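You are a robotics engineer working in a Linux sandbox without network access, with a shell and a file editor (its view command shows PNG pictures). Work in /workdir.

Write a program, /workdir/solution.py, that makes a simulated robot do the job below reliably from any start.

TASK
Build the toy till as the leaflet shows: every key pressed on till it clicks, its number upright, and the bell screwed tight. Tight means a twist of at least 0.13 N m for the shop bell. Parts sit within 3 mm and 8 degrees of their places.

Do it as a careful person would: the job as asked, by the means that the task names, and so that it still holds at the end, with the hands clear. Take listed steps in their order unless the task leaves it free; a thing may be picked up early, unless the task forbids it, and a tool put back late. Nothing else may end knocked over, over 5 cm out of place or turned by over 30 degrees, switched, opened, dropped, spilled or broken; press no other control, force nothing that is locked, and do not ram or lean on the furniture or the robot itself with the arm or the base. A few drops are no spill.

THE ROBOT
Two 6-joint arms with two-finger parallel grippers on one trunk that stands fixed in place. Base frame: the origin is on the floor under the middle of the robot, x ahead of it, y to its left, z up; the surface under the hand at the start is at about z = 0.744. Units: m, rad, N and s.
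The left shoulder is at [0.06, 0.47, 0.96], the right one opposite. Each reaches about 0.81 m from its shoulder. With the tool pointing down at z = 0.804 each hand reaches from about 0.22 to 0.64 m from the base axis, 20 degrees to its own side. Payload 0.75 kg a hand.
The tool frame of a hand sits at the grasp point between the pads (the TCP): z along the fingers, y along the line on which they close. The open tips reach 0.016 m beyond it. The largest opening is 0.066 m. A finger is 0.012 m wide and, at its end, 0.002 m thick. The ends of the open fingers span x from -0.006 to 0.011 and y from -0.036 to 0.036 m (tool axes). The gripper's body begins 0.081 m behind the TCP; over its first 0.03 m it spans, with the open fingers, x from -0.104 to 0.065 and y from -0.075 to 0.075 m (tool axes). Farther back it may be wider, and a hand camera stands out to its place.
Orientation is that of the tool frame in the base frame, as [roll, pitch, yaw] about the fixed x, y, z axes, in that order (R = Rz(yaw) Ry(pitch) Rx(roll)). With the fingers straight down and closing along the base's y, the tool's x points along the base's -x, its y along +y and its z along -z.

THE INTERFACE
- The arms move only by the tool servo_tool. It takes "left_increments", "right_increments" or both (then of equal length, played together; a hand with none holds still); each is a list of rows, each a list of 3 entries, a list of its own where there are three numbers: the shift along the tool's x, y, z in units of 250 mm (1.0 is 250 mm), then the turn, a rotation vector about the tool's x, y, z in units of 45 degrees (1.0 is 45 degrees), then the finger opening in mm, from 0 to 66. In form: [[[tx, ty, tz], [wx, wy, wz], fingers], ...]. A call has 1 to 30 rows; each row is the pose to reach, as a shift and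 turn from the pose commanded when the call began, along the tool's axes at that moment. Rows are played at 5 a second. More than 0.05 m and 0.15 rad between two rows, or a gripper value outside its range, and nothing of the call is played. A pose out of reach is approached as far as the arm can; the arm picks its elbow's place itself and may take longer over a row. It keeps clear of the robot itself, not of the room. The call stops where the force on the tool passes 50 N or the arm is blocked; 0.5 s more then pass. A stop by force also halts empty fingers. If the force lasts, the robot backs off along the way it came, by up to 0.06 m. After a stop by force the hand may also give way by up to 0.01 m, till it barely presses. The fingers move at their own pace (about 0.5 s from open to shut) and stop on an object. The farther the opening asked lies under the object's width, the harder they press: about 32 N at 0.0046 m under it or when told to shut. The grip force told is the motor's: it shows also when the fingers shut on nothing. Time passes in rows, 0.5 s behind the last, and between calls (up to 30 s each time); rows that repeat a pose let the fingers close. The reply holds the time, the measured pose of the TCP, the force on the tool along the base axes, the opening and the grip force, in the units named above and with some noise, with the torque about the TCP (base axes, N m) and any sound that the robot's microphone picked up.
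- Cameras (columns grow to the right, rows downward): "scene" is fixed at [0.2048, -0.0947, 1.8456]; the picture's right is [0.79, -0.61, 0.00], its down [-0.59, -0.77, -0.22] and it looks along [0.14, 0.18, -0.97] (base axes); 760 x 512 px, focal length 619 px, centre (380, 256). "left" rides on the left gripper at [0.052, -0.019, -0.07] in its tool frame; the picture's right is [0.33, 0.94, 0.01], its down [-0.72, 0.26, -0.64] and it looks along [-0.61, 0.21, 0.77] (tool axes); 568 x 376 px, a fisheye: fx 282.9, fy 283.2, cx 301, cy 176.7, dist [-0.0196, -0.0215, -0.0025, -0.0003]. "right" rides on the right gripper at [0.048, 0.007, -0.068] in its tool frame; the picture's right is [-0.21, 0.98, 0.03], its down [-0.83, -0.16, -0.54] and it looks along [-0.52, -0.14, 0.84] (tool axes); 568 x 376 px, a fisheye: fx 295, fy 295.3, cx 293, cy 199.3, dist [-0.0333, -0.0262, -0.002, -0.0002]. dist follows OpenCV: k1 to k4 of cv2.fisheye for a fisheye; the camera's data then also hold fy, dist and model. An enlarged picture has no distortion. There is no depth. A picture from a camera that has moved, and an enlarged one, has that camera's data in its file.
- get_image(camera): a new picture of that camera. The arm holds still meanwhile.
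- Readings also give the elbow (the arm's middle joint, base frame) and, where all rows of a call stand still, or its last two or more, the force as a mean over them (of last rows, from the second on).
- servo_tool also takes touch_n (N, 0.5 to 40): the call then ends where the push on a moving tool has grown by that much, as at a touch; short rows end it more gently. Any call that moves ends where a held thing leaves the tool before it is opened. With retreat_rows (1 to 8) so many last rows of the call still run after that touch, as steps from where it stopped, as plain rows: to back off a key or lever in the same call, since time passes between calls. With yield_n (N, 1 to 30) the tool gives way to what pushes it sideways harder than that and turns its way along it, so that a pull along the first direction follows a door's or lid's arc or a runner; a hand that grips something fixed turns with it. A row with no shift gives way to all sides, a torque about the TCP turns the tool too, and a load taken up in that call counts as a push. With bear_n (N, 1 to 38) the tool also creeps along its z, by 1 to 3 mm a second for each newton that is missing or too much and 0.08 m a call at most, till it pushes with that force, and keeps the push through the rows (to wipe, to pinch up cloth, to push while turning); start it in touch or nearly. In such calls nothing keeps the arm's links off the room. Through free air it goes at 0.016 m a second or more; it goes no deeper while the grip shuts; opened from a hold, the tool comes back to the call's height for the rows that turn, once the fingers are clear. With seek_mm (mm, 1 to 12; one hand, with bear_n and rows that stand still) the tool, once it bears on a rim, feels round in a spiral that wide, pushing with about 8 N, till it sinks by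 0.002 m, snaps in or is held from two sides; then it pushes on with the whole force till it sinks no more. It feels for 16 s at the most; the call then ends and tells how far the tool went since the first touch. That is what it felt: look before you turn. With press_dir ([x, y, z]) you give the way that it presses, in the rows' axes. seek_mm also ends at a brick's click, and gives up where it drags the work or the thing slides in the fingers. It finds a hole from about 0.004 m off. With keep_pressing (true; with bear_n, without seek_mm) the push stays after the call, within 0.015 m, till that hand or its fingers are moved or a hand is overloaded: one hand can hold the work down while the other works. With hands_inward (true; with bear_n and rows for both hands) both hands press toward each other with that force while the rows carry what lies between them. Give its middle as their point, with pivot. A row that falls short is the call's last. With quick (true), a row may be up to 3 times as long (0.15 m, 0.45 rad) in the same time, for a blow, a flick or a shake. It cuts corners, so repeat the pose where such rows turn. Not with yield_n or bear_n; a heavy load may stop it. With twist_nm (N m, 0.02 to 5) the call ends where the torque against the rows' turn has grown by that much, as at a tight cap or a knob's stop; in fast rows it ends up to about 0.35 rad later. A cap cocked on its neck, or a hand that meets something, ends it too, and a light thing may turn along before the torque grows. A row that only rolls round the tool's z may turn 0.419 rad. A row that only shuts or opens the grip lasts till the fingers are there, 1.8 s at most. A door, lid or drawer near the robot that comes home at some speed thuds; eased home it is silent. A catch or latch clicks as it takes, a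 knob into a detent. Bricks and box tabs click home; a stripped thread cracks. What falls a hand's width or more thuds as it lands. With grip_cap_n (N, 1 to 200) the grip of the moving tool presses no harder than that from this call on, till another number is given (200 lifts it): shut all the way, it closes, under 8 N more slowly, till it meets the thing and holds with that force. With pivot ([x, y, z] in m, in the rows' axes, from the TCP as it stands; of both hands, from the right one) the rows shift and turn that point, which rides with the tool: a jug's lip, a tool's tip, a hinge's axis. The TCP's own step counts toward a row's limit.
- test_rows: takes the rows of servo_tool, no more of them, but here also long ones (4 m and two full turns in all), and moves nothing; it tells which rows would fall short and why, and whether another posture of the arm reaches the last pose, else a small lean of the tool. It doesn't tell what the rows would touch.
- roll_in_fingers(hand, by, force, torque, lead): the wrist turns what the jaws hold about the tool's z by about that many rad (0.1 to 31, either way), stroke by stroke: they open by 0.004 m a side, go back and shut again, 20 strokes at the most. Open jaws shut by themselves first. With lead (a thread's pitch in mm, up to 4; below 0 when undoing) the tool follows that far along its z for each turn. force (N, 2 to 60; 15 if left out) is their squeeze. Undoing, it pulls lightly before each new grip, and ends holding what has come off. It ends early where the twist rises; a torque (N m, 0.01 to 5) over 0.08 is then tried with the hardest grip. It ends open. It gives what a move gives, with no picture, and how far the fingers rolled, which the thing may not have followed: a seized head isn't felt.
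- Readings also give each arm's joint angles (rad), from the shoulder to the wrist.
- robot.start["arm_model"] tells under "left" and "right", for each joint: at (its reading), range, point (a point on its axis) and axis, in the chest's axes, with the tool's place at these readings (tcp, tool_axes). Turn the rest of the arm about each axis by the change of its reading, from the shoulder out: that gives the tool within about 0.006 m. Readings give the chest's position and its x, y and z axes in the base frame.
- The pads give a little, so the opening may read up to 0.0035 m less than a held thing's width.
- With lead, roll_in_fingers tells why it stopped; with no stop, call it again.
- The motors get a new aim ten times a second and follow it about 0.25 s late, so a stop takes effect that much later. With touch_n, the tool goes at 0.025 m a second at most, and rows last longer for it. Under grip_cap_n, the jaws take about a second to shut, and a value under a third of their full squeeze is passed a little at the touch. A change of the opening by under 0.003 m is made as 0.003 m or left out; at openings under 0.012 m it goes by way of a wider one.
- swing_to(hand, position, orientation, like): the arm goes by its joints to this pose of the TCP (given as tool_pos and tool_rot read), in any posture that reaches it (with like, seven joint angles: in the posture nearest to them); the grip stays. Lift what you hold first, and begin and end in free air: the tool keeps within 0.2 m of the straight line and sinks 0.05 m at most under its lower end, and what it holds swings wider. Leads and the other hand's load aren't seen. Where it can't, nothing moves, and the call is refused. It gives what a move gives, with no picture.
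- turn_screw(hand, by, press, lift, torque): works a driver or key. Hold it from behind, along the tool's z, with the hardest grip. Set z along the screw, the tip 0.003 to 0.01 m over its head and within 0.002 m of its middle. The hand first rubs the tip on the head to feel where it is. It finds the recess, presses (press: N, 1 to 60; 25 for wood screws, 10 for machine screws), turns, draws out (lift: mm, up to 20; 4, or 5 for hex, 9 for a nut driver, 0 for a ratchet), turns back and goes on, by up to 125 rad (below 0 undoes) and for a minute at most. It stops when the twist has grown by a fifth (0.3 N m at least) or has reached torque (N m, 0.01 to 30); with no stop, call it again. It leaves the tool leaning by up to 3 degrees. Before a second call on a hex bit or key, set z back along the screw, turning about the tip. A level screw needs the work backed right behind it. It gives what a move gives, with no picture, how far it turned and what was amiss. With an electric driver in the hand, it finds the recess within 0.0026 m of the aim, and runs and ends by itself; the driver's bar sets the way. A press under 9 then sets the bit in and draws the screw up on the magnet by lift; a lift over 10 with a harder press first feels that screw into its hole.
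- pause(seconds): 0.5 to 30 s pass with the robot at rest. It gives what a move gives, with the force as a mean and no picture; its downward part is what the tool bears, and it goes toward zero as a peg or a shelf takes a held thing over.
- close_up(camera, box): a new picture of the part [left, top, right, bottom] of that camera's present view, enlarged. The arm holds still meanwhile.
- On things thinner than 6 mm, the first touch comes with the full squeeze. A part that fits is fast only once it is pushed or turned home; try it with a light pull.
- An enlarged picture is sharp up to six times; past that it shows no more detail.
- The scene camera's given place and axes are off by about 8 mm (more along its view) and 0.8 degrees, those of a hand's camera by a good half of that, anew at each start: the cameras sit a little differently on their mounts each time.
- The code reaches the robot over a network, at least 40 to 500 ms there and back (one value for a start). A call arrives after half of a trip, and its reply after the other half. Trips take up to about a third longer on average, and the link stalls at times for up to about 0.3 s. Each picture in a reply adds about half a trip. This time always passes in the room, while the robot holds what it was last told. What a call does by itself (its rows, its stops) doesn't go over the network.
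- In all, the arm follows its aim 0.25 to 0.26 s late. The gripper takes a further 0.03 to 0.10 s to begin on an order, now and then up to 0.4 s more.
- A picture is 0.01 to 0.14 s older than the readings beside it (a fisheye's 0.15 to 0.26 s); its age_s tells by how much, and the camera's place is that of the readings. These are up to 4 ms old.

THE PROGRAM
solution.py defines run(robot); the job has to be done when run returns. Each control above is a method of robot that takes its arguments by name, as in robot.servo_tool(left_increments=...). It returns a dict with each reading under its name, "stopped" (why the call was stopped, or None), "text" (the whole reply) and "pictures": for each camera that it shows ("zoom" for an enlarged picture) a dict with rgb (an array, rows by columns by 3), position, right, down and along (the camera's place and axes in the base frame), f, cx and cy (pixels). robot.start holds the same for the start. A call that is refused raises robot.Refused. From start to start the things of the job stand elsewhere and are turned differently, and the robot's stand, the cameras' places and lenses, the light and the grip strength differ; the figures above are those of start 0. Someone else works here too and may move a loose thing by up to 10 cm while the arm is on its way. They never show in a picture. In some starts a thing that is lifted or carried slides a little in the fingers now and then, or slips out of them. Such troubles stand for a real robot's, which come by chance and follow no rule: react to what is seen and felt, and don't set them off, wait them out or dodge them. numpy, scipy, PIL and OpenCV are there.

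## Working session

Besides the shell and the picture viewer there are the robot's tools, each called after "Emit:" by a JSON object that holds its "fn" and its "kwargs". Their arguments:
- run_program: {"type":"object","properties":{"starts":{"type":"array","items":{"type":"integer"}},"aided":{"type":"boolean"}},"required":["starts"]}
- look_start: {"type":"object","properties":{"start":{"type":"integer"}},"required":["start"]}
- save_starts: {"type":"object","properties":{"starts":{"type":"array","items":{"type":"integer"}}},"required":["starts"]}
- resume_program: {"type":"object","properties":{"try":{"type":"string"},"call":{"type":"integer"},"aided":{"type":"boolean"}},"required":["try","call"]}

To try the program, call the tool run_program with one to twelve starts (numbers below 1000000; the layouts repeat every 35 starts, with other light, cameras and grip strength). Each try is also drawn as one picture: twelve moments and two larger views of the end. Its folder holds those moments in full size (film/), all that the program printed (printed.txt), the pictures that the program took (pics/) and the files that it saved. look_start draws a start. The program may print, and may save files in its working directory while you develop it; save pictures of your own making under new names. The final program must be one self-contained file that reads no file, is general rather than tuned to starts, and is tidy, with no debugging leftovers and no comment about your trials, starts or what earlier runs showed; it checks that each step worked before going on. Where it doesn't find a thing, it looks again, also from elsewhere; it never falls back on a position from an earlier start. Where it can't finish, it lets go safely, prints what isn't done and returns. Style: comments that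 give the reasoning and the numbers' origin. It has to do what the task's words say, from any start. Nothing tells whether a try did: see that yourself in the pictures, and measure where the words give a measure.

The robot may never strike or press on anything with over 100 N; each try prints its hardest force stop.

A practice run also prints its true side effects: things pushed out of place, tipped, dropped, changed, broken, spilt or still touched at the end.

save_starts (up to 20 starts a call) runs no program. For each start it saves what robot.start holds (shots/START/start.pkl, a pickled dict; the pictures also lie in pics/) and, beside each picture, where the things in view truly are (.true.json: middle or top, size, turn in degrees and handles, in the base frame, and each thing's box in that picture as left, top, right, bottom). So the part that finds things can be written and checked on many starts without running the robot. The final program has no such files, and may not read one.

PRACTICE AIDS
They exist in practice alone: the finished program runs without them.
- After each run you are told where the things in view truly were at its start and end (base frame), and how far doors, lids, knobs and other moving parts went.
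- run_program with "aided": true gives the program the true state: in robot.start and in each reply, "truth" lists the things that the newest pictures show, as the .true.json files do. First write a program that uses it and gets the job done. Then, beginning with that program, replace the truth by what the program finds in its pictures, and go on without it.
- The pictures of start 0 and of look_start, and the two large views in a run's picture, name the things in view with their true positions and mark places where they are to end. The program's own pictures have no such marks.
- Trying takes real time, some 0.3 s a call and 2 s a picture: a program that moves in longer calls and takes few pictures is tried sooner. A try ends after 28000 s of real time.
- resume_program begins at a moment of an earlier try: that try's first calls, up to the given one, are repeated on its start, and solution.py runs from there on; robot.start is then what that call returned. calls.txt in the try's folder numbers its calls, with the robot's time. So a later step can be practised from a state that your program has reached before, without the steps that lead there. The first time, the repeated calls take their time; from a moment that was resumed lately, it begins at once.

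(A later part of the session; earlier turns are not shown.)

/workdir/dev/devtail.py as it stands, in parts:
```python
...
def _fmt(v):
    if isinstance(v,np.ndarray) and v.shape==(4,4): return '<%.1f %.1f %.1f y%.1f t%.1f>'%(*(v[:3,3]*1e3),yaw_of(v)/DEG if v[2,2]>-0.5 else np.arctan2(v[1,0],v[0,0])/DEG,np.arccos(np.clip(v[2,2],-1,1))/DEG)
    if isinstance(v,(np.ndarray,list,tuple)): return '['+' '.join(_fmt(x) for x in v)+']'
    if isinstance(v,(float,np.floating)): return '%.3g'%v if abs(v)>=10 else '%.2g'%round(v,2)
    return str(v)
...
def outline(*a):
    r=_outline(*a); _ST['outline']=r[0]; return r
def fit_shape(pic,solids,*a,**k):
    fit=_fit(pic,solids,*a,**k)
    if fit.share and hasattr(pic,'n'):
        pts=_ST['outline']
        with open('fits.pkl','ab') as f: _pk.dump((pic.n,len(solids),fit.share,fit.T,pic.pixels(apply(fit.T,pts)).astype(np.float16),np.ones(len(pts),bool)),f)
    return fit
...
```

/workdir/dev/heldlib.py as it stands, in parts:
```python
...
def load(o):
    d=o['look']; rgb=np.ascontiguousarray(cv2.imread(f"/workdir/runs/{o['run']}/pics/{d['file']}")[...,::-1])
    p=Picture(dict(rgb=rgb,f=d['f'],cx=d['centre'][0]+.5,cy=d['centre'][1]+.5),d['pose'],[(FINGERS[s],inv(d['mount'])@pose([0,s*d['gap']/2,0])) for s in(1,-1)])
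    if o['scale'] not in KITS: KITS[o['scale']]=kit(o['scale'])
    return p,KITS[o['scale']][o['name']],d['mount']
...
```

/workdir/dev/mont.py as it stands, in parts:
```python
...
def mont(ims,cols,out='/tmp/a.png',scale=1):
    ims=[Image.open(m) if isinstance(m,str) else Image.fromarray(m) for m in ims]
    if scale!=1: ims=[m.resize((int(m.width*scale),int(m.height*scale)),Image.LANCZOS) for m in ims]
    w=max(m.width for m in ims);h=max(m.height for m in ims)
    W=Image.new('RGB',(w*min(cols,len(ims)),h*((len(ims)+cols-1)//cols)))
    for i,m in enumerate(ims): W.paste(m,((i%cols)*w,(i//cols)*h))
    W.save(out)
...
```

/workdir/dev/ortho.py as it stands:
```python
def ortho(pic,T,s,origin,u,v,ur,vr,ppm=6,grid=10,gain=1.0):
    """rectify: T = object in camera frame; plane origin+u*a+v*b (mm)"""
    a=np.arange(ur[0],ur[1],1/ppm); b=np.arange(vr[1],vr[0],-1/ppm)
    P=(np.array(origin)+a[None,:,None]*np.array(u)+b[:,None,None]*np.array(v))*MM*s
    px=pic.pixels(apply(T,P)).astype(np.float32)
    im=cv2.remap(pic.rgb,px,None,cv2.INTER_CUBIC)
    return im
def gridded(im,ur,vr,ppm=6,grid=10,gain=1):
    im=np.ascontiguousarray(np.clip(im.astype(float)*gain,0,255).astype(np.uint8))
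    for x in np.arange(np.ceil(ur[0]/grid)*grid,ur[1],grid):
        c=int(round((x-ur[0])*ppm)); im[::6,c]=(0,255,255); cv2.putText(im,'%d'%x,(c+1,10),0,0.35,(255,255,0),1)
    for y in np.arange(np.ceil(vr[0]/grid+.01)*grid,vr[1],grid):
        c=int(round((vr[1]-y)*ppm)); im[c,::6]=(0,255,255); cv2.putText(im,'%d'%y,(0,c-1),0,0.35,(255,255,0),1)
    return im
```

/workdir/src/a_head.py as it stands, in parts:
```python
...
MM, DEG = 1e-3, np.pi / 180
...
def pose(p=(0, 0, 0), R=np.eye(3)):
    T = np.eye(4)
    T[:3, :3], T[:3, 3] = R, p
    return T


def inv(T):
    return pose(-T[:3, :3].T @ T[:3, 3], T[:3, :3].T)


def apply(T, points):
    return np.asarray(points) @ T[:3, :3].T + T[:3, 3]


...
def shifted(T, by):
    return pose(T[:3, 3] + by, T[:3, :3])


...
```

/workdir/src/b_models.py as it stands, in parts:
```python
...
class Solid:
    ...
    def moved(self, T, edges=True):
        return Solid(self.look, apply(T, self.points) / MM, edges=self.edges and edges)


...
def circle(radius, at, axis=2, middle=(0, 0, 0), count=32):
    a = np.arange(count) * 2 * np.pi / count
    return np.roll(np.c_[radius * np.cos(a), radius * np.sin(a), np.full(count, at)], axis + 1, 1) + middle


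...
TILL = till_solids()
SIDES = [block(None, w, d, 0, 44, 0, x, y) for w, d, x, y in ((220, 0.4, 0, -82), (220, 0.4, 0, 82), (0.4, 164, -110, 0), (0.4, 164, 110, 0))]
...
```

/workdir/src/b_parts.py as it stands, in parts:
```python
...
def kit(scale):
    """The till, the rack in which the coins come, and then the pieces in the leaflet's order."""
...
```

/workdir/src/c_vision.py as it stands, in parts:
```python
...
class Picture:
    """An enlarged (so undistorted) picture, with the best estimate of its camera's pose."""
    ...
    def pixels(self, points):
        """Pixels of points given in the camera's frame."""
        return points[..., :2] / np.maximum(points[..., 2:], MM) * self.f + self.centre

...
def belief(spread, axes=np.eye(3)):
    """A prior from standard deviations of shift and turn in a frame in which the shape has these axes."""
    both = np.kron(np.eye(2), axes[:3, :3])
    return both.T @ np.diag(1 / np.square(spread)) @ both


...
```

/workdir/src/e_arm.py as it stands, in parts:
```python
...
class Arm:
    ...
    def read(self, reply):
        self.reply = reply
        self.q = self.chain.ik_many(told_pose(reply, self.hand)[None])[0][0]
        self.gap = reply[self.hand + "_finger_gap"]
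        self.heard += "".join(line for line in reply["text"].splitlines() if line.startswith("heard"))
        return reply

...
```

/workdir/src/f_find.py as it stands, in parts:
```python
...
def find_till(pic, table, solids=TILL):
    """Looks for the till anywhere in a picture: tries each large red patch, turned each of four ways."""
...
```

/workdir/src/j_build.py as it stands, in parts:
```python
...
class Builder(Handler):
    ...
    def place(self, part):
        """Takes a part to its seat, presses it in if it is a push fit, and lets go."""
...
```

```bash
cd /workdir && cat src/b_parts.py && sed -n 1,175p src/f_find.py
```

```text
# The printed signs as pen strokes: x,y in mm on the key's top, strokes parted by semicolons.
STROKES = {
    "0": "0,5 2,4 3,1 3,-1 2,-4 0,-5 -2,-4 -3,-1 -3,1 -2,4 0,5; -4,-7.3 4,-7.3",
    "1": "-2,3 0,5 0,-5; -2,-5 2,-5",
    "2": "-3,3 -2,5 1,5 3,3 2,0 -2,-3 -3,-5 3,-5",
    "3": "-3,3 -1,5 1,5 3,3 2,1 0,0 2,-1 3,-3 1,-5 -1,-5 -3,-3",
    "4": "2,-5 2,5 1,5 -3.5,-2.7 3.5,-2.7",
    "5": "2.5,5 -2,5 -3,0 0,1 2,0 3,-2 2,-4.5 0,-5 -3,-4",
    "6": "3,4 1,5 -1,5 -3,1 -3,-2 -1,-5 1,-5 3,-2 2,1 -1,1 -3,-1; -4,-7.3 4,-7.3",
    "7": "-3,5 3,5 0,-1 -1,-5",
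    "8": "0,0 2,1 3,3 1,5 -1,5 -3,3 -2,1 2,-1 3,-3 1,-5 -1,-5 -3,-3 -2,-1 0,0; -4,-7.3 4,-7.3",
    "9": "-3,-4 -1,-5 1,-5 3,-1 3,2 1,5 -1,5 -3,2 -2,-1 1,-1 3,1; -4,-7.3 4,-7.3",
    "total": "-4.5,2.6 4.5,2.6; -4.5,-2.6 4.5,-2.6",
}
GROOVE = 3.7                                         # mm over a key's middle, where its cap begins
X, Y, Z = np.eye(3)


def sign_image(name):
    """The sign at 2 px a mm, 18 mm square."""
    image = np.zeros((144, 144), np.float32)
    for stroke in STROKES[name].split(";"):
        points = np.array([pair.split(",") for pair in stroke.split()], float)
        cv2.polylines(image, [np.int32(points * 8 + 72)], False, 1, 10 if points[0, 1] < -7 else 16)
    return cv2.GaussianBlur(cv2.resize(image, (36, 36), interpolation=cv2.INTER_AREA), (0, 0), 0.8)


SIGNS = {name: sign_image(name) for name in STROKES}
SIGNS["socket"] = cv2.GaussianBlur(np.pad(np.ones((18, 18), np.float32), 9), (0, 0), 0.8)        # the 9 mm hole in a key's underside


def turns(axis, count, flip=None):
    """Equal turns about an axis; with flip, each also after a half turn about that other axis."""
    flips = [np.eye(3)] if flip is None else [np.eye(3), turn(flip * np.pi)]
    return np.array([pose(R=turn(axis * 2 * np.pi * k / count) @ F) for F in flips for k in range(count)])


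class Part:
    """One piece of the kit: its shape, how it is held, where it belongs, and where it is.

    grips: (point, closing axis, width, how far the fingertips pass the point), in mm;
    twins: turns that leave it as good as it was; lookalikes: turns that leave its outline as it was;
    rests: the ways it can lie, as (turn, the yaw after which that repeats), the usual one first.
    """

    def __init__(self, name, colour, scale, solids, place, grips, rests, twins=turns(Z, 1), lookalikes=turns(Z, 1)):
        self.name, self.colour, self.scale = name, colour, scale
        self.solids = [solid.resized(scale) for solid in solids]
        self.points = np.vstack([solid.points for solid in self.solids])
        self.points = self.points[ConvexHull(self.points).vertices]
        self.middle = (self.points.min(0) + self.points.max(0)) / 2
        self.radius = norm(self.points - self.middle).max()
        self.place = pose(np.array(place) * MM * scale)
        self.twins, self.lookalikes = twins, lookalikes
        # A grasp is the tool's pose in the part's frame: each grip from every side, but no two that twins make alike.
        self.grasps, self.widths = np.zeros((0, 4, 4)), []
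        for (point, axis, width, beyond), way, angle in itertools.product(grips, (1, -1), np.arange(0, 360, 7.5)):
            R = turn(axis * angle * DEG) @ np.c_[np.cross(way * axis, -Z if axis[2] == 0 else Y), way * axis, -Z if axis[2] == 0 else Y]
            tip = FINGERTIP * [name != "bell", 1, 1]             # the bell has to turn on the wrist's own axis
            grasp = pose((point + R[:, 2] * beyond) * MM * scale - R @ tip, R)
            if not np.any(np.abs((twins @ grasp)[:, None] - self.grasps).max((2, 3)) < 1e-6):
                self.grasps, self.widths = np.r_[self.grasps, [grasp]], np.r_[self.widths, width * MM * scale]
        self.rests = [(pose([0, 0, -(self.points @ R[2]).min()], R), period * DEG) for R, period in rests]
        self.done = self.clicked = False
        self.tried = []                              # the tool's poses at failed attempts; the next had better come from another side
        self.lose()

    def lose(self):
        """pose: where it is; score: how good that sighting was; on: the rack or the till, if it rides on one."""
        self.pose, self.score, self.on = None, 0.0, None

    def __str__(self):
        return f"key {self.name}" if self.name in STEMS else f"{self.name} coin" if self.name in SLOTS else self.name


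def kit(scale):
    """The till, the rack in which the coins come, and then the pieces in the leaflet's order."""
    level, on_side, on_end = np.eye(3), Rx(90 * DEG), Ry(90 * DEG)
    parts = [Part("till", "red", scale, TILL, (0, 0, 0),
                  [((*STEMS[name], 55), axis, 8.75, 3) for name, axis in (("total", X), ("9", X), ("9", Y), ("6", X), ("6", Y))],
                  [(level, 360)]),
             Part("rack", "wood", scale, [block("wood", 151.3, 41.4, 0, 13, 3, bevel=0.5)], (0, 0, 0), [], [(level, 180)])]

    shape = [block("yellow", 150, 112, 3, 34, 5.5), block("yellow", 150, 112, 2, 3, 1.5), block(None, 146, 108, 0, 2),
             lathed("blue", ((8.15, -61), (8.85, -65), (9.05, -72.5), (8.15, -75.5), (6.75, -78)), 1, (0, 0, 18)),
             lathed("blue", ((6.4, -56), (8.15, -61)), 1, (0, 0, 18), False)]           # the knob's root is lost in shade
    shape += [block("shade", 45.5, 103.2, 34, 34.02, 0, x) for x in (-48.85, 0, 48.85)]
    grips = [((0, y, 20), X, 51.8, 4) for y in (-24, -12, 0)]                           # across both dividers
    grips += [((x, y, 22), Y, 4, 3) for x, y in ((-49, -54), (49, -54), (0, 54))]       # by the front or back wall
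    grips += [((x, 0, 22), X, 3, 3) for x in (-73.3, 73.3)]                             # by a side wall
    parts.append(Part("drawer", "yellow", scale, shape, (0, -24.7, SILL), grips, [(level, 360)], lookalikes=turns(Z, 2)))

    dome = [(17 * np.cos(a), 5.5 + 9.3 * np.sin(a)) for a in np.linspace(0, 1.4, 6)]
    shape = [lathed("chrome", ((17, -7), (17, 5.5))), lathed("chrome", dome, edges=False),
             lathed("chrome", ((2.5, 14.5), (3.1, 20), (2, 21.4)), edges=False)]
    parts.append(Part("bell", "chrome", scale, shape, (*STUD, 65.4), [((0, 0, 0), Y, 34, 3.5)], [(level, 1)], turns(Z, 24)))

    for name in [*"".join(KEY_ROWS), "total"]:
        colour = "green" if name == "total" else "blue" if name in "789" else "yellow" if name in "456" else "grey"
        shape = [block(colour, 20.85, 56.85 if name == "total" else 20.85, -7.5, 7.5, 2.85, bevel=1)]
        common = name, colour, scale, shape, (*STEMS[name], DECK + 7.5)
        if name == "total":
            parts.append(Part(*common, [((0, 0, 0), X, 21, 3.5), ((0, 0, 0), Y, 57, 3.5)], [(level, 180), (on_end, 180)],
                              turns(Z, 2), turns(Z, 2, X)))
        else:
            parts.append(Part(*common, [((0, 0, 0), axis, 21, 3.5) for axis in (X, Y)], [(level, 90), (on_side, 180)],
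                              lookalikes=turns(Z, 4, X)))

    for name, colour in (("brown", "brown"), ("silver", "grey"), ("gold", "brown")):
        y, r = SLOTS[name][0], SLOTS[name][1] / 2
        shape = [lathed(colour, ((r - 0.7, -2.5), (r, -1.8), (r, 1.8), (r - 0.7, 2.5)), 1)]
        # By its faces; or, to stand a flat coin up, by its rim with the corners of fingers that lean 45 degrees.
        grips = [((0, 0, 0), Y, 5, -2.5), ((0, 4.2, 0), X, 2 * r, 5)]
        parts.append(Part(name, colour, scale, shape, (80, y, DECK + r), grips, [(on_side, 1), (level, 180)], turns(Y, 48, Z)))

    shape = [lathed("grey", ((15.8, -16), (15.8, 16)), 0), lathed("blue", ((3, -28), (3.9, -27), (3.9, 27), (3, 28)), 0)]
    parts.append(Part("roll", "grey", scale, shape, (*FORKS, 70.6), [((0, 0, 0), Y, 31.6, 7)], [(level, 180)], turns(X, 2, Z)))

    shape = [Solid("grey", ring(19, 19, -21.4, 1), ring(22, 22, -19.9, 1.8), ring(22, 22, 17.3, 1.8), ring(19, 19, 18.8, 1)),
             block("grey", 14, 14, -33, -21.4), block("grey", 14, 14, 18.8, 33, bevel=2)]
    parts.append(Part("post", "grey", scale, shape, (*SOCKET, SOCKET_TOP + 21.4), [((0, 0, 3), Y, 22, 6)],
                      [(level, 90), (on_side, 360)], turns(Z, 4)))

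    shape = [block("blue", 84, 24, -20, 20, 3, bevel=1.5)]
    parts.append(Part("display", "blue", scale, shape, (*SOCKET, SOCKET_TOP + 60.2), [((0, 0, 0), Y, 24, 3), ((0, 0, 0), Z, 40, 3)],
                      [(level, 180), (on_side, 180), (on_end, 180)], lookalikes=turns(Z, 2, X)))
    return {part.name: part for part in parts}


# ---------------------------------------------------------------- finding things

def on_level(pic, pixels, z):
    """Where the pixels' rays meet the level z."""
    rays = pic.rays(np.asarray(pixels, float)) @ pic.pose[:3, :3].T
    return pic.pose[:3, 3] + rays * (z - pic.pose[2, 3]) / np.minimum(rays[..., 2:], -0.05)


def blobs(mask, least):
    """Outlines of the mask's patches of at least so many pixels, largest first."""
    found = cv2.findContours(mask.astype(np.uint8), cv2.RETR_EXTERNAL, cv2.CHAIN_APPROX_SIMPLE)[0]
    return sorted((c[:, 0] for c in found if cv2.contourArea(c) >= least), key=cv2.contourArea, reverse=True)


def find_till(pic, table, solids=TILL):
    """Looks for the till anywhere in a picture: tries each large red patch, turned each of four ways."""
    best = Fit(None)
    for patch in blobs(pic.log[..., 0] - pic.log[..., 1] > 0.65, 1500)[:2]:
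        middle, sides, angle = cv2.minAreaRect(on_level(pic, patch, table + 0.04)[:, :2].astype(np.float32))
        if not 0.1 < min(sides) < 0.3:
            continue
        for quarter in range(4):
            T = inv(pic.pose) @ pose([*middle, table], Rz((angle + 90 * quarter) * DEG))
            for reach, slack in ((0.04, 3 * MM), (0.015, MM), (0.004, 0.4 * MM)):
                fit = fit_shape(pic, solids, T, belief([0.03] * 3 + [0.07, 0.07, 0.2]), reach, pic.fingers, slack)
                T = fit.T
            best = max(best, fit, key=lambda f: f.share)
    return best


SURE = 0.75                                          # a sighting that scores this needs no second one
LIKELY = 0.6                                         # one that scores this is the part, though its marks may be out of sight
GREY, RED, BLUE, GREEN, YELLOW, TAN = range(6)
# What each colour may look like: in some light, brass and copper can't be told from wood.
TINTS = {"grey": [GREY], "chrome": [GREY], "blue": [BLUE], "green": [GREEN], "yellow": [YELLOW],
         "wood": [YELLOW, TAN], "brown": [YELLOW, TAN]}


def tints_of(pic, logs):
    """Sorts log colours into tints. The picture's grey things, which are mostly table, set the white balance."""
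    tint = (pic.log - pic.log[..., 1:2])[::8, ::8].reshape(-1, 3)
    greys = tint[(norm(tint) < 0.2) & (pic.log[::8, ::8, 1].ravel() > 4.3)]
    r, g, b = np.moveaxis(logs - (np.median(greys, 0) if len(greys) > 200 else 0), -1, 0)
    return np.select([(r - g > 0.72) & (g - b < 0.3), (b - r > 0.35) & (b - g > 0.12), (g - r > 0.25) & (g > b),
                      (g - b > 0.55) & (g - b > 1.8 * (r - g)), (r - g > 0.32) | (r - b > 0.25)], [RED, BLUE, GREEN, YELLOW, TAN], GREY)


class Overview:
    """A wide picture, shrunk to about 1.2 mm a pixel and sorted into bare table and patches of colour."""

    def __init__(self, pic, table):
        self.pic, self.table = pic, table
        distance = apply(inv(pic.pose), on_level(pic, pic.size / 2, table))[2]
        self.step = max(1, round(1.2 * MM * pic.f / distance))
        self.per_m = pic.f / distance / self.step
        log = pic.blurred(0.7 * self.step)[::self.step, ::self.step]
        self.tints = tints_of(pic, log)
        ground = on_level(pic, np.indices(log.shape[:2])[::-1].transpose(1, 2, 0) * self.step, table)
        light = log.mean(2)
        slope = np.hypot(*np.gradient(light))
        self.hidden = self.covered(pic.fingers, 3)
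        # The table is the smooth grey that hangs together over a hand's breadth at least. The leaflet's
        # paper is lighter by 0.2 or more, and the robot's own plate darker by 0.6.
        smooth = (self.tints == GREY) & (slope < 0.02) & ~self.hidden
        count, labels = cv2.connectedComponents(cv2.erode(smooth.astype(np.uint8), np.ones((3, 3))), connectivity=4)
        areas = np.bincount(labels.ravel(), minlength=count)
        shades = np.bincount(labels.ravel(), light.ravel(), count) / np.maximum(areas, 1)
        central = smooth & (np.abs(ground[..., 0] - 0.45) < 0.19) & (np.abs(ground[..., 1]) < 0.55)
        usual = np.median(light[central if central.sum() > 200 else ~self.hidden])
        wide = (areas > (0.05 * self.per_m) ** 2) & (shades < usual + 0.15) & (shades > usual - 0.5) & (np.arange(count) > 0)
        self.bare = cv2.dilate(wide[labels].astype(np.uint8), np.ones((3, 3))) > 0
        self.plain = self.bare | smooth & (light < usual)          # that, and the table in deep shade
        # White parts are grey too, but their tops are lighter than what lies round them.
        self.light = light - cv2.medianBlur(np.uint8(np.clip(100 * (light - 3.1), 0, 255)), 61) / 100 > 3.1 + 0.12
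        self.stuff = ((self.tints == TAN) | (self.tints == GREY) & (light > usual + 0.1)) & ~self.bare & ~self.hidden

    def shows(self, mask, points):
        """Which of the room's points fall on the mask."""
        px = self.pic.pixels(apply(inv(self.pic.pose), points))
        index = np.clip(np.rint(px / self.step), 0, np.array(mask.shape[::-1]) - 1).astype(int)
        return mask[index[:, 1], index[:, 0]] & self.pic.inside(px)

    def covered(self, bodies, margin):
        """The pixels that bodies in the camera's frame cover."""
        mask = np.zeros(self.tints.shape, np.uint8)
        for solids, T in bodies:
            for solid in solids:
                px = np.clip(self.pic.pixels(apply(T, solid.points)) / self.step, -3e4, 3e4)
                cv2.fillConvexPoly(mask, cv2.convexHull(px.round().astype(np.int32)), 1)
        return cv2.dilate(mask, np.ones((2 * margin + 1,) * 2)) > 0

    def patches(self, colour, known):
        """The patches of a colour that lie on the table and that no known body explains: (pixel, length in m)."""
        explained = self.covered(known, 2)
        mask = np.isin(self.tints, TINTS[colour]) & ~self.bare & ~self.hidden & ~explained
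        if colour == "grey":
            mask = cv2.morphologyEx(np.uint8(mask & self.light), cv2.MORPH_CLOSE, np.ones((5, 5)))
        width = 2
        if colour == "chrome":                       # a mirror has any tint and lightness: all that is sure is its size
            mask, width = ~self.bare & ~self.hidden & ~explained & (self.tints != TAN), round(0.024 * self.per_m)
            mask = cv2.morphologyEx(np.uint8(mask), cv2.MORPH_CLOSE, np.ones((7, 7)))
        mask = cv2.morphologyEx(np.uint8(mask), cv2.MORPH_OPEN, cv2.getStructuringElement(cv2.MORPH_ELLIPSE, (width, width)))
        for blob in blobs(mask, (5 * MM * self.per_m) ** 2):
            middle, sides, _ = cv2.minAreaRect(blob)
            around = middle + circle(max(sides) / 2 + 0.025 * self.per_m, 0)[None, :, :2]
            pixel = np.array(middle) * self.step
            point = on_level(self.pic, pixel, self.table + 0.015)
            if sample(np.float32(self.plain | explained), around).mean() > 0.2 and in_reach(point):
                yield pixel, max(sides) * self.step * apply(inv(self.pic.pose), point)[2] / self.pic.f

    def unexplained(self, known):
        """Pixels, 2 cm apart, on anything at all that has table beside it and that no known body explains."""
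        pitch = round(0.02 * self.per_m)
        other = cv2.blur(np.float32(~self.plain & ~self.hidden & ~self.covered(known, 3)), (pitch, pitch)) > 0.3
        beside = cv2.blur(np.float32(self.plain), (3 * pitch, 3 * pitch)) > 0.15
        pixels = np.argwhere((other & beside)[::pitch, ::pitch])[:, ::-1] * pitch * self.step
        return [pixel for pixel in pixels if in_reach(on_level(self.pic, pixel, self.table + 0.015))]


def in_reach(point):
    """Within 0.81 m of a shoulder, and ahead of the robot's own plate."""
    return point[0] > 0.15 and np.hypot(point[0] - 0.06, abs(point[1]) - 0.47) < 0.81


def settle(pic, solids, T, others, reach, leaning=False):
    """Fits a shape that is at rest near pose T. Gives its pose and the share of its outline found.

    The cameras' tilt is good to 0.01 rad, and their height is better known than a small outline tells it;
    only a shape that may be leaning on something is given more freedom.
    """
    radius = max(norm(solid.points[:, :2]).max() for solid in solids)
    height, tilt = (3 * MM, 0.12) if leaning else (0.015 * radius, 0.01)
    for slack in (0.8 * MM if reach > 2 * MM else 0.3 * MM, 0.3 * MM):
        spread = max(reach, 3 * MM)
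        prior = belief([spread, spread, height, tilt, tilt, min(spread / radius, 0.2)], T)
        fit = fit_shape(pic, solids, inv(pic.pose) @ T, prior, reach, others, slack)
        T, reach = pic.pose @ fit.T, 1.5 * MM
    return T, fit.share


def settle_lying(pic, part, T, others, reach, leaning=False):
    """settle, for a part that, unless it is leaning, can only have slid and turned on what it lies on."""
    F, share = settle(pic, part.solids, T, others, reach, leaning)
    R = Rz(yaw_of(F @ inv(T))) @ T[:3, :3]
    middle = on_level(pic, pic.pixels(apply(inv(pic.pose) @ F, part.middle)), apply(T, part.middle)[2])
    return F if leaning else pose(middle - R @ part.middle, R), share


def locate(pic, part, pixel, reach, level, rests, others, leaning):
    """The best fit of a part that lies on a level, in any of these ways, about this pixel."""
    back, guesses = inv(pic.pose), []
    for rest, period in rests:
        for yaw in np.arange(0, period - 1e-3, 15 * DEG):
            T = pose([0, 0, level], Rz(yaw)) @ rest
            middle = apply(T, part.middle)
            T = shifted(T, on_level(pic, pixel, middle[2]) - middle)
            per_m = pic.f / (back @ T)[2, 3]
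            points, normals, owners = outline(pic, (part.solids, back @ T), others, max(3, part.radius * per_m / 10))
            if len(points) >= 12:
                looks = np.array([LOOKS[part.solids[k].look] for k in owners])
                shift, _, score = best_shift(pic, pic.pixels(apply(back @ T, points)), normals, looks,
                                             max(reach, min(0.6 * part.radius, 0.03)) * per_m)
                guesses.append((score, shifted(T, on_level(pic, pixel + shift, middle[2]) - on_level(pic, pixel, middle[2]))))
    fits = [settle_lying(pic, part, T, others, 0.15 * part.radius, leaning) for _, T in sorted(guesses, key=lambda g: -g[0])[:3]]
    return max(fits, key=lambda f: f[1], default=(None, 0))


def seen_on(pic, T, points, normal, others):
    """Log colours of points on a face of the body at T, and which of them the camera sees."""
    seen = apply(inv(pic.pose) @ T, points)
    facing = unit(pic.pose[:3, 3] - apply(T, points)) @ (T[:3, :3] @ normal) > 0.17
    clear = first_hits(seen / seen[:, 2:], others)[0] > seen[:, 2] - MM
    return sample(pic.log, pic.pixels(seen)[None])[0], facing & clear & pic.inside(pic.pixels(seen), 2)
```

```bash
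cd /workdir && cat dev/ld.py | head -60; cat dev/show.py; cat runs/059_start294/pics/462_zoom.json; cat dev/devtail.py; cat dev/n.sh
```

```text
import sys; sys.path.insert(0,'/workdir/dev')
import pickle, numpy as np, cv2
from mont import mont
def pics(run):
    d=pickle.load(open(f'/workdir/runs/{run}/log.pkl','rb')); out=[]
    for l in d['log']:
        for c,p in l['r'].get('pictures',{}).items():
            p=dict(p); p['tag']=l.get('tag'); p['cam']=l['args'].get('camera'); p['last']=l['last']; out.append(p)
    return d,out
# usage: show.py RUN cols scale n1 n2 a-b ... : looks with their last fits per shape -> /tmp/a.png
exec(open('/workdir/dev/common.py').read())
run,cols,sc=sys.argv[1],int(sys.argv[2]),float(sys.argv[3]); want=[]
run=[r.split('/')[-1] for r in sorted(glob.glob('/workdir/runs/'+run.replace('_','_start')))][0]
for a in sys.argv[4:]: want+=list(range(int(a.split('-')[0]),int(a.split('-')[-1])+1))
try: F=stream(f'/workdir/runs/{run}/fits.pkl')
except FileNotFoundError: F=[]
out=[]
for p in looks(run,min(want),max(want)):
    if p.n not in want: continue
    im=p.rgb.copy(); G={}
    for f in F:
        if f[0]==p.n and (f[1] not in G or f[2]>=G[f[1]][2]-0.1): G[f[1]]=f
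    for f in G.values():
        for u,k in zip(f[4].astype(float),f[5]): cv2.circle(im,(int(round(u[0]*8)),int(round(u[1]*8))),8,(0,255,0) if k else (255,0,255),-1,cv2.LINE_AA,3)
    im=np.ascontiguousarray(im[::-1,::-1]); cv2.putText(im,'#%d '%p.n+' '.join('%.2f'%f[2] for f in G.values()),(5,25),0,0.8,(255,255,0),2); out.append(im)
mont(out,cols,scale=sc)
{"position": [0.3233, 0.1259, 0.8957], "right": [0.888, 0.4574, 0.0474], "down": [0.3184, -0.6858, 0.6545], "along": [0.3319, -0.566, -0.7546], "f": 291.4, "cx": 299.2, "cy": 363.7, "age_s": 0.178}
# ======== development harness (never part of the final program)
import pickle as _pk, time as _tm, os as _os, traceback as _tb
_ST={'n':0,'t':0,'fits':0}
def _fmt(v):
    if isinstance(v,np.ndarray) and v.shape==(4,4): return '<%.1f %.1f %.1f y%.1f t%.1f>'%(*(v[:3,3]*1e3),yaw_of(v)/DEG if v[2,2]>-0.5 else np.arctan2(v[1,0],v[0,0])/DEG,np.arccos(np.clip(v[2,2],-1,1))/DEG)
    if isinstance(v,(np.ndarray,list,tuple)): return '['+' '.join(_fmt(x) for x in v)+']'
    if isinstance(v,(float,np.floating)): return '%.3g'%v if abs(v)>=10 else '%.2g'%round(v,2)
    return str(v)
def note(*a):
    with open('notes.txt','a') as f: print('#%d %.0fs'%(_ST['n'],_ST['t']),*[_fmt(v) for v in a],file=f)
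class _Rec:
    def __init__(s,r): s._r=r; s.start=r.start; s.Refused=r.Refused
    def __getattr__(s,name):
        def call(**k):
            r=getattr(s._r,name)(**k); _ST['n']+=1; _ST['t']=r.get('t',_ST['t'])
            with open('calls.pkl','ab') as f: _pk.dump((_ST['n'],name,k,{a:b for a,b in r.items() if a!='pictures'}),f)
            extra=[l for l in r['text'].split('\n') if not l.startswith(('t:','left_','right_','chest','left joints','right joints','stops so far'))]
            if name not in('close_up','get_image','test_rows') and (extra or r['stopped']): note('  REPLY',name,extra)
            return r
        return call
_look=Arm.look
def _look2(self,points):
    pic=_look(self,points); pic.n=_ST['n']
    d={k:v for k,v in pic.__dict__.items() if k in('pose','f','centre','n')}
    d.update(hand=self.hand,q=self.q,gap=self.gap,mount=self.chain.mount,file=max((f for f in _os.listdir('pics') if f.endswith('zoom.png')),key=lambda f:int(f.split('_')[0])) if _os.path.isdir('pics') and any(f.endswith('zoom.png') for f in _os.listdir('pics')) else None)
    if d['file'] is None: d['png']=cv2.imencode('.png',pic.rgb)[1]
    with open('looks.pkl','ab') as f: _pk.dump(d,f)
    return pic
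Arm.look=_look2
_fit=fit_shape; _outline=outline
def outline(*a):
    r=_outline(*a); _ST['outline']=r[0]; return r
def fit_shape(pic,solids,*a,**k):
    fit=_fit(pic,solids,*a,**k)
    if fit.share and hasattr(pic,'n'):
        pts=_ST['outline']
        with open('fits.pkl','ab') as f: _pk.dump((pic.n,len(solids),fit.share,fit.T,pic.pixels(apply(fit.T,pts)).astype(np.float16),np.ones(len(pts),bool)),f)
    return fit
def _state(cell):
    return dict(cell={k:v for k,v in cell.__dict__.items() if k not in('robot','arms','parts')},start=_ST['start'],
        arms={h:({k:(v.name if k=='part' and v else v) for k,v in a.__dict__.items() if k not in('robot','chain','reply','other')},a.chain.__dict__) for h,a in cell.arms.items()},
        parts={n:{**{k:getattr(p,k) for k in('pose','score','clicked','done')},'on':p.on and p.on.name} for n,p in cell.parts.items()})
def checkpoint(cell,tag):
    import zlib
    _os.makedirs('cp',exist_ok=True); open('cp/%d.pkl'%_ST['n'],'wb').write(zlib.compress(_pk.dumps(_state(cell)),1)); note('CHECKPOINT',tag)
def restore(cls,robot,path):
    import zlib
    d=_pk.loads(zlib.decompress(open(path,'rb').read())); st=d['start']; now=robot.start; robot.start=_ST['start']=st
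    for p in st['pictures'].values(): p['rgb']=np.zeros(p['shape'],np.uint8)
    c=cls(robot); c.__dict__.update(d['cell']); c.parts=kit(c.scale); _ST['n']=int(path.split('/')[-1][:-4])
    if c.towers is None:
        lab=cv2.connectedComponents(np.uint8(c.clutter>c.table+MM))[1]; size=np.sqrt(np.bincount(lab.ravel()))[lab]*CELL
        c.towers=cv2.dilate(np.float32(c.table+0.28*(c.clutter>c.table+0.1)*(size>0.12)),disc(0.012))
    for n,v in d['parts'].items(): c.parts[n].__dict__.update(v); c.parts[n].on=c.parts.get(v.get('on'))
    for h,(a,ch) in d['arms'].items():
        c.arms[h].__dict__.update(a); c.arms[h].chain.__dict__.update(ch); c.arms[h].part=c.parts.get(a['part'])
        if a['habit'].shape[1]==2: c.arms[h].habit=np.pad(a['habit'],((0,0),(0,1))); c.arms[h].doubt=np.pad(a['doubt'],((0,0),(0,1),(0,1)))
    for p in st['pictures'].values(): del p['rgb']
    if 'left_tool_pos' in now:
        for a in c.arms.values(): a.read(now)
    return c
_run=run
def run(robot):
    t0=_tm.time(); c0=_tm.process_time()
    _ST['start']={**robot.start,'pictures':{c:{**{k:v for k,v in p.items() if k!='rgb'},'shape':p['rgb'].shape} for c,p in robot.start['pictures'].items()}}
    try: _run(_Rec(robot))
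    except Exception: note(_tb.format_exc()); print('EXC',_tb.format_exc()[-100:])
    import resource; print('real %.0f s, cpu %.0f s, %d MB'%(_tm.time()-t0,_tm.process_time()-c0,resource.getrusage(0).ru_maxrss/1024))
#!/bin/bash
# dev/n.sh RUN [lo hi] : with a range all notes, else a digest
for f in /workdir/runs/${1/_/_start}*/notes.txt; do
[ -n "$2" ] && [[ $f != */${1/_/_start}/* ]] && continue
if [ -n "$2" ]; then awk -v a=$2 -v b=$3 '{n=substr($1,2)+0; if(n>=a&&n<=b)print}' $f | grep -v -e judge -e CHECKP | cut -c1-200 | sed 's/ [0-9]*s / /; s/-0 /0 /g'
else echo "== $(basename $(dirname $f))"; python3 /workdir/dev/digest.py $f; fi; done
```

```bash
cd /workdir && cat > /tmp/t1.py <<'E'
exec(open('/workdir/dev/common.py').read())
def rawpic(run,n):
    j=json.load(open(f'/workdir/runs/{run}/pics/{n:03d}_zoom.json')); j['rgb']=np.ascontiguousarray(cv2.imread(f'/workdir/runs/{run}/pics/{n:03d}_zoom.png')[...,::-1])
    R=np.c_[j['right'],j['down'],j['along']]; u,s,v=np.linalg.svd(R)
    return Picture(j,pose(j['position'],u@v))
run='059_start294'
p=rawpic(run,486); f=find_till(p,0.741); print(f.share,_fmt(p.pose@f.T)); T=p.pose@f.T
parts=kit(1.0); dr=parts['drawer']; out=[]
for a,b in((461,462),(465,466),(469,470),(474,475),(479,480)):
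    p=rawpic(run,a); G=inv(p.pose)@T
    for reach,slack in((0.04,3*MM),(0.015,MM),(0.004,0.4*MM)):
        f=fit_shape(p,TILL+SIDES[:1],G,belief([0.03]*3+[0.07,0.07,0.2]),reach,(),slack); G=f.T
    Tt=p.pose@G; p=rawpic(run,b); place=Tt@dr.place; way=Tt[:3,:3]@-Y
    res=[]
    for solids in([s.moved(np.eye(4),s.look=='blue') for s in dr.solids],dr.solids):
        spread=4*MM*np.abs(way@place[:3,:3])+0.3*MM+X*1.5*MM
        fit=max((fit_shape(p,solids,inv(p.pose)@shifted(place,o*MM*way),belief([*spread,.02,.02,.03]),0.7*MM,[(TILL,inv(p.pose)@Tt)],0.3*MM) for o in range(40,90,4)),key=lambda f:f.share)
        res.append((fit.share,inv(place)@p.pose@fit.T))
    fit2=fit_shape(p,dr.solids,inv(p.pose)@shifted(place,64*MM*way),belief([.004]*3+[.06]*3),5*MM,[(TILL,inv(p.pose)@Tt)],0.4*MM)
    print(a,round(f.share,2),_fmt(res),_fmt([fit2.share,inv(place)@p.pose@fit2.T]))
    im=p.rgb.copy()
    for TT,c in((inv(p.pose)@place@res[0][1],(255,0,0)),(fit2.T,(0,255,0))):
        for u in p.pixels(apply(TT,outline(p,(dr.solids,TT),[(TILL,inv(p.pose)@Tt)],5)[0])): cv2.circle(im,(int(u[0]*8),int(u[1]*8)),8,c,-1,cv2.LINE_AA,3)
    out.append(im[::-1,::-1])
mont(out,3,scale=0.8)
E
OMP_NUM_THREADS=1 python3 /tmp/t1.py; grep -h "proud drawer" runs/05[5-7]_*/notes.txt | cut -d' ' -f3- | head -70
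```

```text
0.8575851393188855 <378.7 -46.2 727.9 y-171.4 t1.0>
461 0.66 [[0.44 <-1.6 -56.8 0.0 y-1.0 t0.2>] [0.73 <3.0 -81.8 0.5 y4.1 t8.1>]] [0.38 <1.7 -62.3 0.4 y4.2 t4.0>]
465 0.71 [[0.36 <-0.6 -54.5 -0.0 y-0.2 t0.2>] [0.87 <3.7 -86.3 -0.9 y4.1 t2.9>]] [0.5 <1.7 -65.6 0.8 y2.1 t8.4>]
469 0.99 [[0.24 <-0.8 -77.6 0.0 y-0.9 t0.2>] [0.84 <3.8 -84.5 -1.4 y3.9 t4.0>]] [0.58 <2.0 -64.2 -0.5 y3.9 t4.2>]
474 0.87 [[0.36 <-1.2 -50.3 -0.0 y-1.2 t0.4>] [0.75 <2.2 -87.6 -0.4 y4.5 t2.8>]] [0.55 <-1.6 -64.9 3.3 y5.4 t6.5>]
479 0.99 [[0.43 <-2.4 -58.4 0.0 y-1.7 t0.4>] [0.85 <3.2 -84.6 -1.0 y4.3 t3.7>]] [0.57 <1.1 -56.8 0.8 y4.3 t4.1>]
proud drawer 0.86 <0.3 -65.6 -0.0 y0.4 t0.5>
proud drawer 0.77 <-0.1 -0.5 -0.1 y-0.4 t0.8>
proud drawer 0.75 <-0.5 -0.5 0.0 y-0.3 t0.5>
proud drawer 0.82 <-0.3 -67.0 0.0 y0.3 t0.8>
proud drawer 0.69 <-0.3 -0.6 -0.1 y-0.7 t0.6>
proud drawer 0.69 <0.1 -2.1 -0.1 y-0.8 t1.2>
proud drawer 0.59 <-0.6 -0.7 0.0 y-0.3 t0.3>
proud drawer 0.69 <-0.7 -3.2 -0.1 y-0.4 t1.6>
proud drawer 0.63 <-0.6 -0.1 -0.0 y-0.1 t0.6>
proud drawer 0.78 <-0.0 -70.5 -0.1 y0.0 t1.1>
proud drawer 0.74 <0.0 -0.6 -0.1 y-0.4 t0.8>
proud drawer 0.8 <-0.5 -0.3 0.0 y-0.2 t0.5>
proud drawer 0.86 <-0.2 -58.2 -0.1 y0.1 t0.8>
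proud drawer 0.82 <-0.1 -1.0 -0.2 y-0.4 t1.2>
proud drawer 0.77 <-0.4 -0.7 -0.1 y-0.1 t0.9>
proud drawer 0.97 <-0.7 -63.4 0.0 y-0.1 t0.8>
proud drawer 1 <-0.3 0.0 -0.0 y-0.3 t0.7>
proud drawer 0.97 <-0.1 -0.6 0.1 y-0.4 t0.7>
proud drawer 0.97 <-0.1 -63.2 -0.1 y0.1 t1.4>
proud drawer 1 <0.0 0.1 -0.1 y-0.6 t1.2>
proud drawer 1 <-0.1 -0.2 0.0 y-0.6 t0.7>
proud drawer 0.83 <-0.2 -67.1 -0.1 y0.3 t1.5>
proud drawer 0.86 <-0.2 0.1 -0.0 y-0.1 t1.2>
proud drawer 0.97 <0.0 -0.6 0.1 y-0.4 t0.9>
proud drawer 0.92 <0.0 -65.7 -0.1 y0.1 t1.5>
proud drawer 0.97 <-0.1 0.0 -0.0 y-0.2 t0.6>
proud drawer 1 <-0.0 -0.2 0.0 y-0.3 t0.4>
proud drawer 0.92 <-0.1 -68.2 -0.1 y0.1 t1.8>
proud drawer 1 <-0.2 -0.3 -0.0 y-0.2 t1.1>
proud drawer 1 <-0.1 -0.5 0.0 y-0.5 t0.7>
proud drawer 0.97 <1.0 -66.5 -0.1 y0.8 t0.9>
proud drawer 0.97 <0.2 -0.6 -0.2 y0.4 t1.2>
proud drawer 0.96 <-0.0 0.6 0.0 y-0.2 t0.4>
proud drawer 0.94 <-0.3 -67.4 -0.1 y-0.0 t1.8>
proud drawer 0.97 <-0.2 0.3 0.0 y-0.3 t0.5>
proud drawer 1 <-0.2 -0.4 -0.0 y-0.4 t0.5>
proud drawer 0.92 <0.0 -60.2 -0.2 y0.5 t1.6>
proud drawer 0.97 <0.3 -0.1 -0.0 y0.0 t0.8>
proud drawer 1 <0.5 -0.3 0.0 y-0.1 t0.6>
```

View /tmp/a.png

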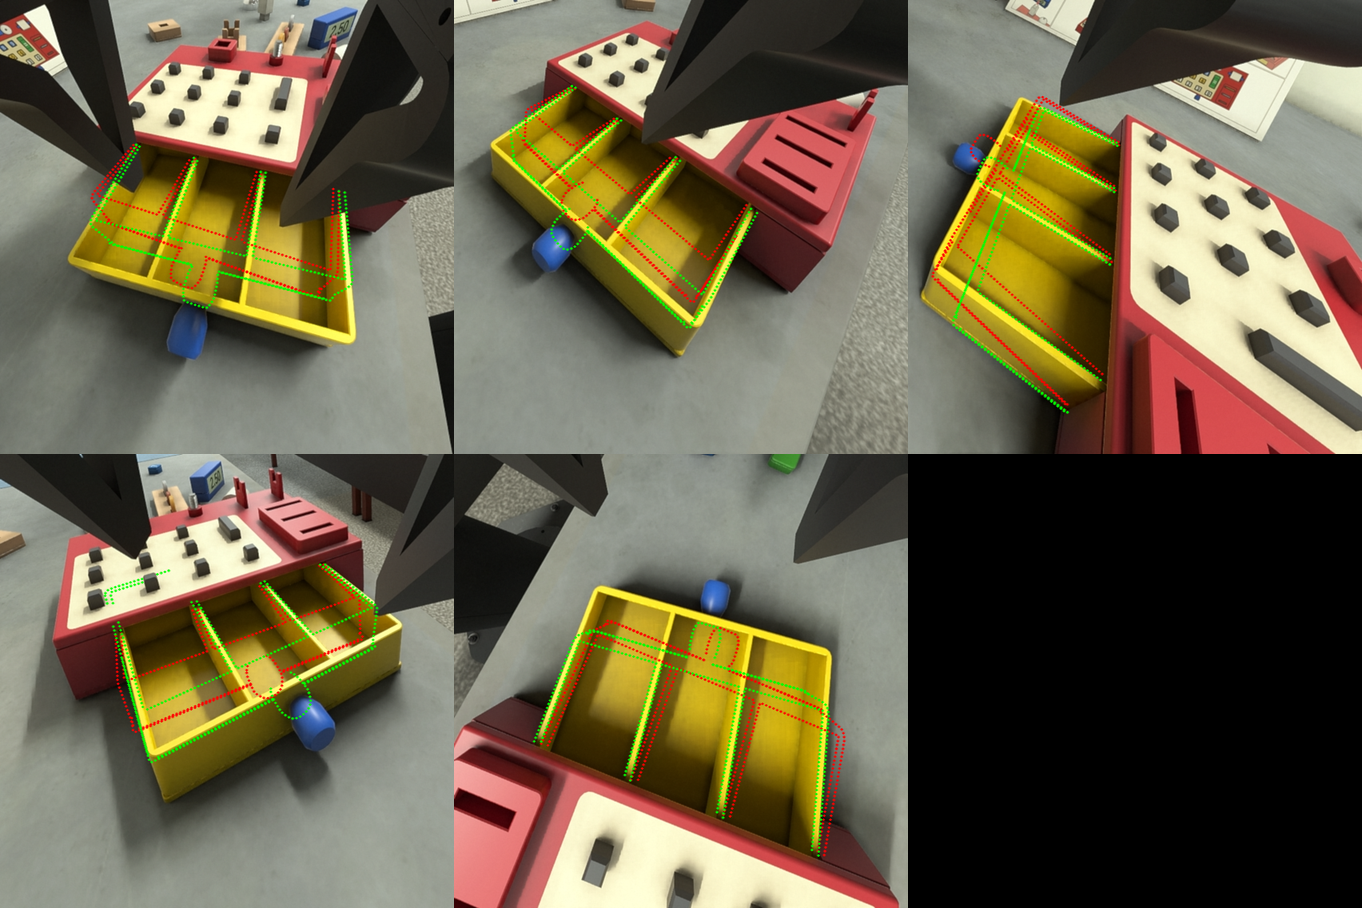

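```bash
cd /workdir && for f in runs/05[4-7]_*/notes.txt; do echo "$(basename $(dirname $f)) $(grep -E ' (feed|see_till)' $f | grep -B1 ' feed' | grep -v '^--' | tail -6 | awk '{if($3=="feed") printf " |%s %s %s ", $4,$5,$7; else printf "  till(%s %s %s)",$5,$6,$10}')"; done | sed 's/_start/_/'
```

```text
054_226   till([0.07 -0.46 2.1]) |<1.4 -40.1 y0.6   till([-0.01 0.25 0.26]) |<-0.4 -20.1 y0.2   till([0.07 0.08 -1.4]) |<-0.3 -0.2 y0.4 
054_239   till([1.2 -0.33 8.1]) |<1.1 -43.2 y-0.3   till([-0.26 -0.16 -0.4]) |<-0.2 -23.0 y0.1   till([0.07 -0.03 0.18]) |<-0.3 0.3 y-0.1 
054_240   till([1.9 -0.62 17.1]) |<0.1 -36.5 y-1.2   till([0.4 0.58 2]) |<-0.5 -18.3 y-0.6   till([-0.27 -0.14 -0.35]) |<-0.0 0.9 y0.0 
054_241   till([0.1 0.14 3.2]) |<1.7 -41.8 y0.5   till([0.27 -0.16 -0.22]) |<-0.2 -21.1 y0.2   till([-0.08 0.5 0.01]) |<-0.3 -0.7 y0.1 
054_242   till([-0.05 -0.38 2.3]) |<1.7 -40.2 y0.5   till([-0.07 0.17 1.5]) |<-0.8 -21.0 y-0.1   till([0.24 -0.8 -6.1]) |<-0.2 0.5 y0.4 
054_243   till([0.43 -0.24 3.8]) |<1.4 -39.5 y0.4   till([-0.37 0.4 -6]) |<-0.3 -19.9 y0.3   till([-0.26 -0.25 -4]) |<-0.2 -2.1 y0.4 
054_258   till([0.28 -0.26 1.1]) |<2.0 -42.9 y0.7   till([-0.03 0.17 0.37]) |<-0.1 -23.4 y0.4   till([0.21 0.09 -0.5]) |<-0.3 -0.3 y0.3 
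054_260   till([0.53 -0.37 2.4]) |<1.7 -37.7 y0.9   till([-0.05 -0.06 1.4]) |<0.6 -17.1 y0.4   till([0.08 -0.19 -0.34]) |<0.6 -1.3 y0.3 
056_220   till([0.16 0.26 1.2]) |<1.3 -41.6 y0.3   till([-0.02 -0.09 0.35]) |<-0.0 -20.7 y0.2   till([0.05 -0.46 -1.2]) |<0.0 0.6 y0.1 
056_228   till([-0.16 0.06 -0.27]) |<1.9 -41.3 y0.5   till([-0.04 -0.06 -0.25]) |<0.9 -21.5 y0.5   till([0.14 -0.08 1.5]) |<-0.3 -2.8 y-0.0 
056_231   till([0.18 -0.28 0.42]) |<1.3 -45.3 y0.2   till([-0.85 -0.48 2.2]) |<0.6 -23.5 y0.1   till([-0.13 0.11 -1.4]) |<-0.3 -1.2 y0.3 
056_232   till([1.2 -0.74 6.6]) |<1.0 -34.5 y-0.1   till([-0.46 0.1 0.61]) |<-0.5 -14.9 y-0.1   till([-0.02 -0.2 1.3]) |<-0.3 1.0 y-0.1 
057_237   till([0.19 -0.07 0.5]) |<1.4 -39.5 y0.5   till([0.03 0 -3.9]) |<0.1 -19.1 y0.5   till([-0.12 -0.23 1]) |<-0.7 -1.2 y-0.1 
057_238   till([0.22 -0.59 -1.4]) |<1.8 -39.5 y0.9   till([0.19 0.16 -0.76]) |<1.0 -18.3 y0.3   till([0.11 -0.25 0.29]) |<0.4 -0.1 y-0.2 
057_251   till([-0.24 -0.35 -0.82]) |<1.8 -43.3 y0.6   till([0.21 0.5 1.1]) |<-0.4 -22.6 y0.3   till([-0.34 -0.44 -0.56]) |<-0.1 0.7 y0.3 
057_255   till([0.08 -0.27 -0.3]) |<1.5 -39.9 y0.6   till([0.31 0.08 -0.49]) |<-0.1 -19.6 y0.2   till([0.08 -0.06 -0.03]) |<-0.6 0.2 y0.2 
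057_256   till([0.43 -0.42 0.71]) |<1.2 -43.1 y0.4   till([-0.32 0.38 -0.15]) |<-0.3 -23.6 y-0.0   till([-0.02 -0.34 1.1]) |<-0.2 -1.9 y-0.0 
057_263   till([0.59 -0.04 -1.2]) |<1.6 -41.0 y0.8   till([-0.06 0.52 -5.4]) |<0.1 -20.0 y0.4   till([-0.66 0.43 -6.2]) |<1.1 -1.9 y0.6 
057_266   till([0.19 -0.04 -0.25]) |<1.8 -42.9 y0.4   till([-0.53 -0.15 -0.03]) |<-0.4 -22.4 y0.0   till([-0.47 0.41 1.3]) |<-0.6 1.5 y-0.2 
057_278   till([0.01 -0.41 1.2]) |<1.4 -35.7 y0.3   till([-0.07 -0.32 0.74]) |<-0.8 -16.3 y-0.2   till([0.02 0.56 -3.4]) |<-0.2 0.1 y0.6 
```

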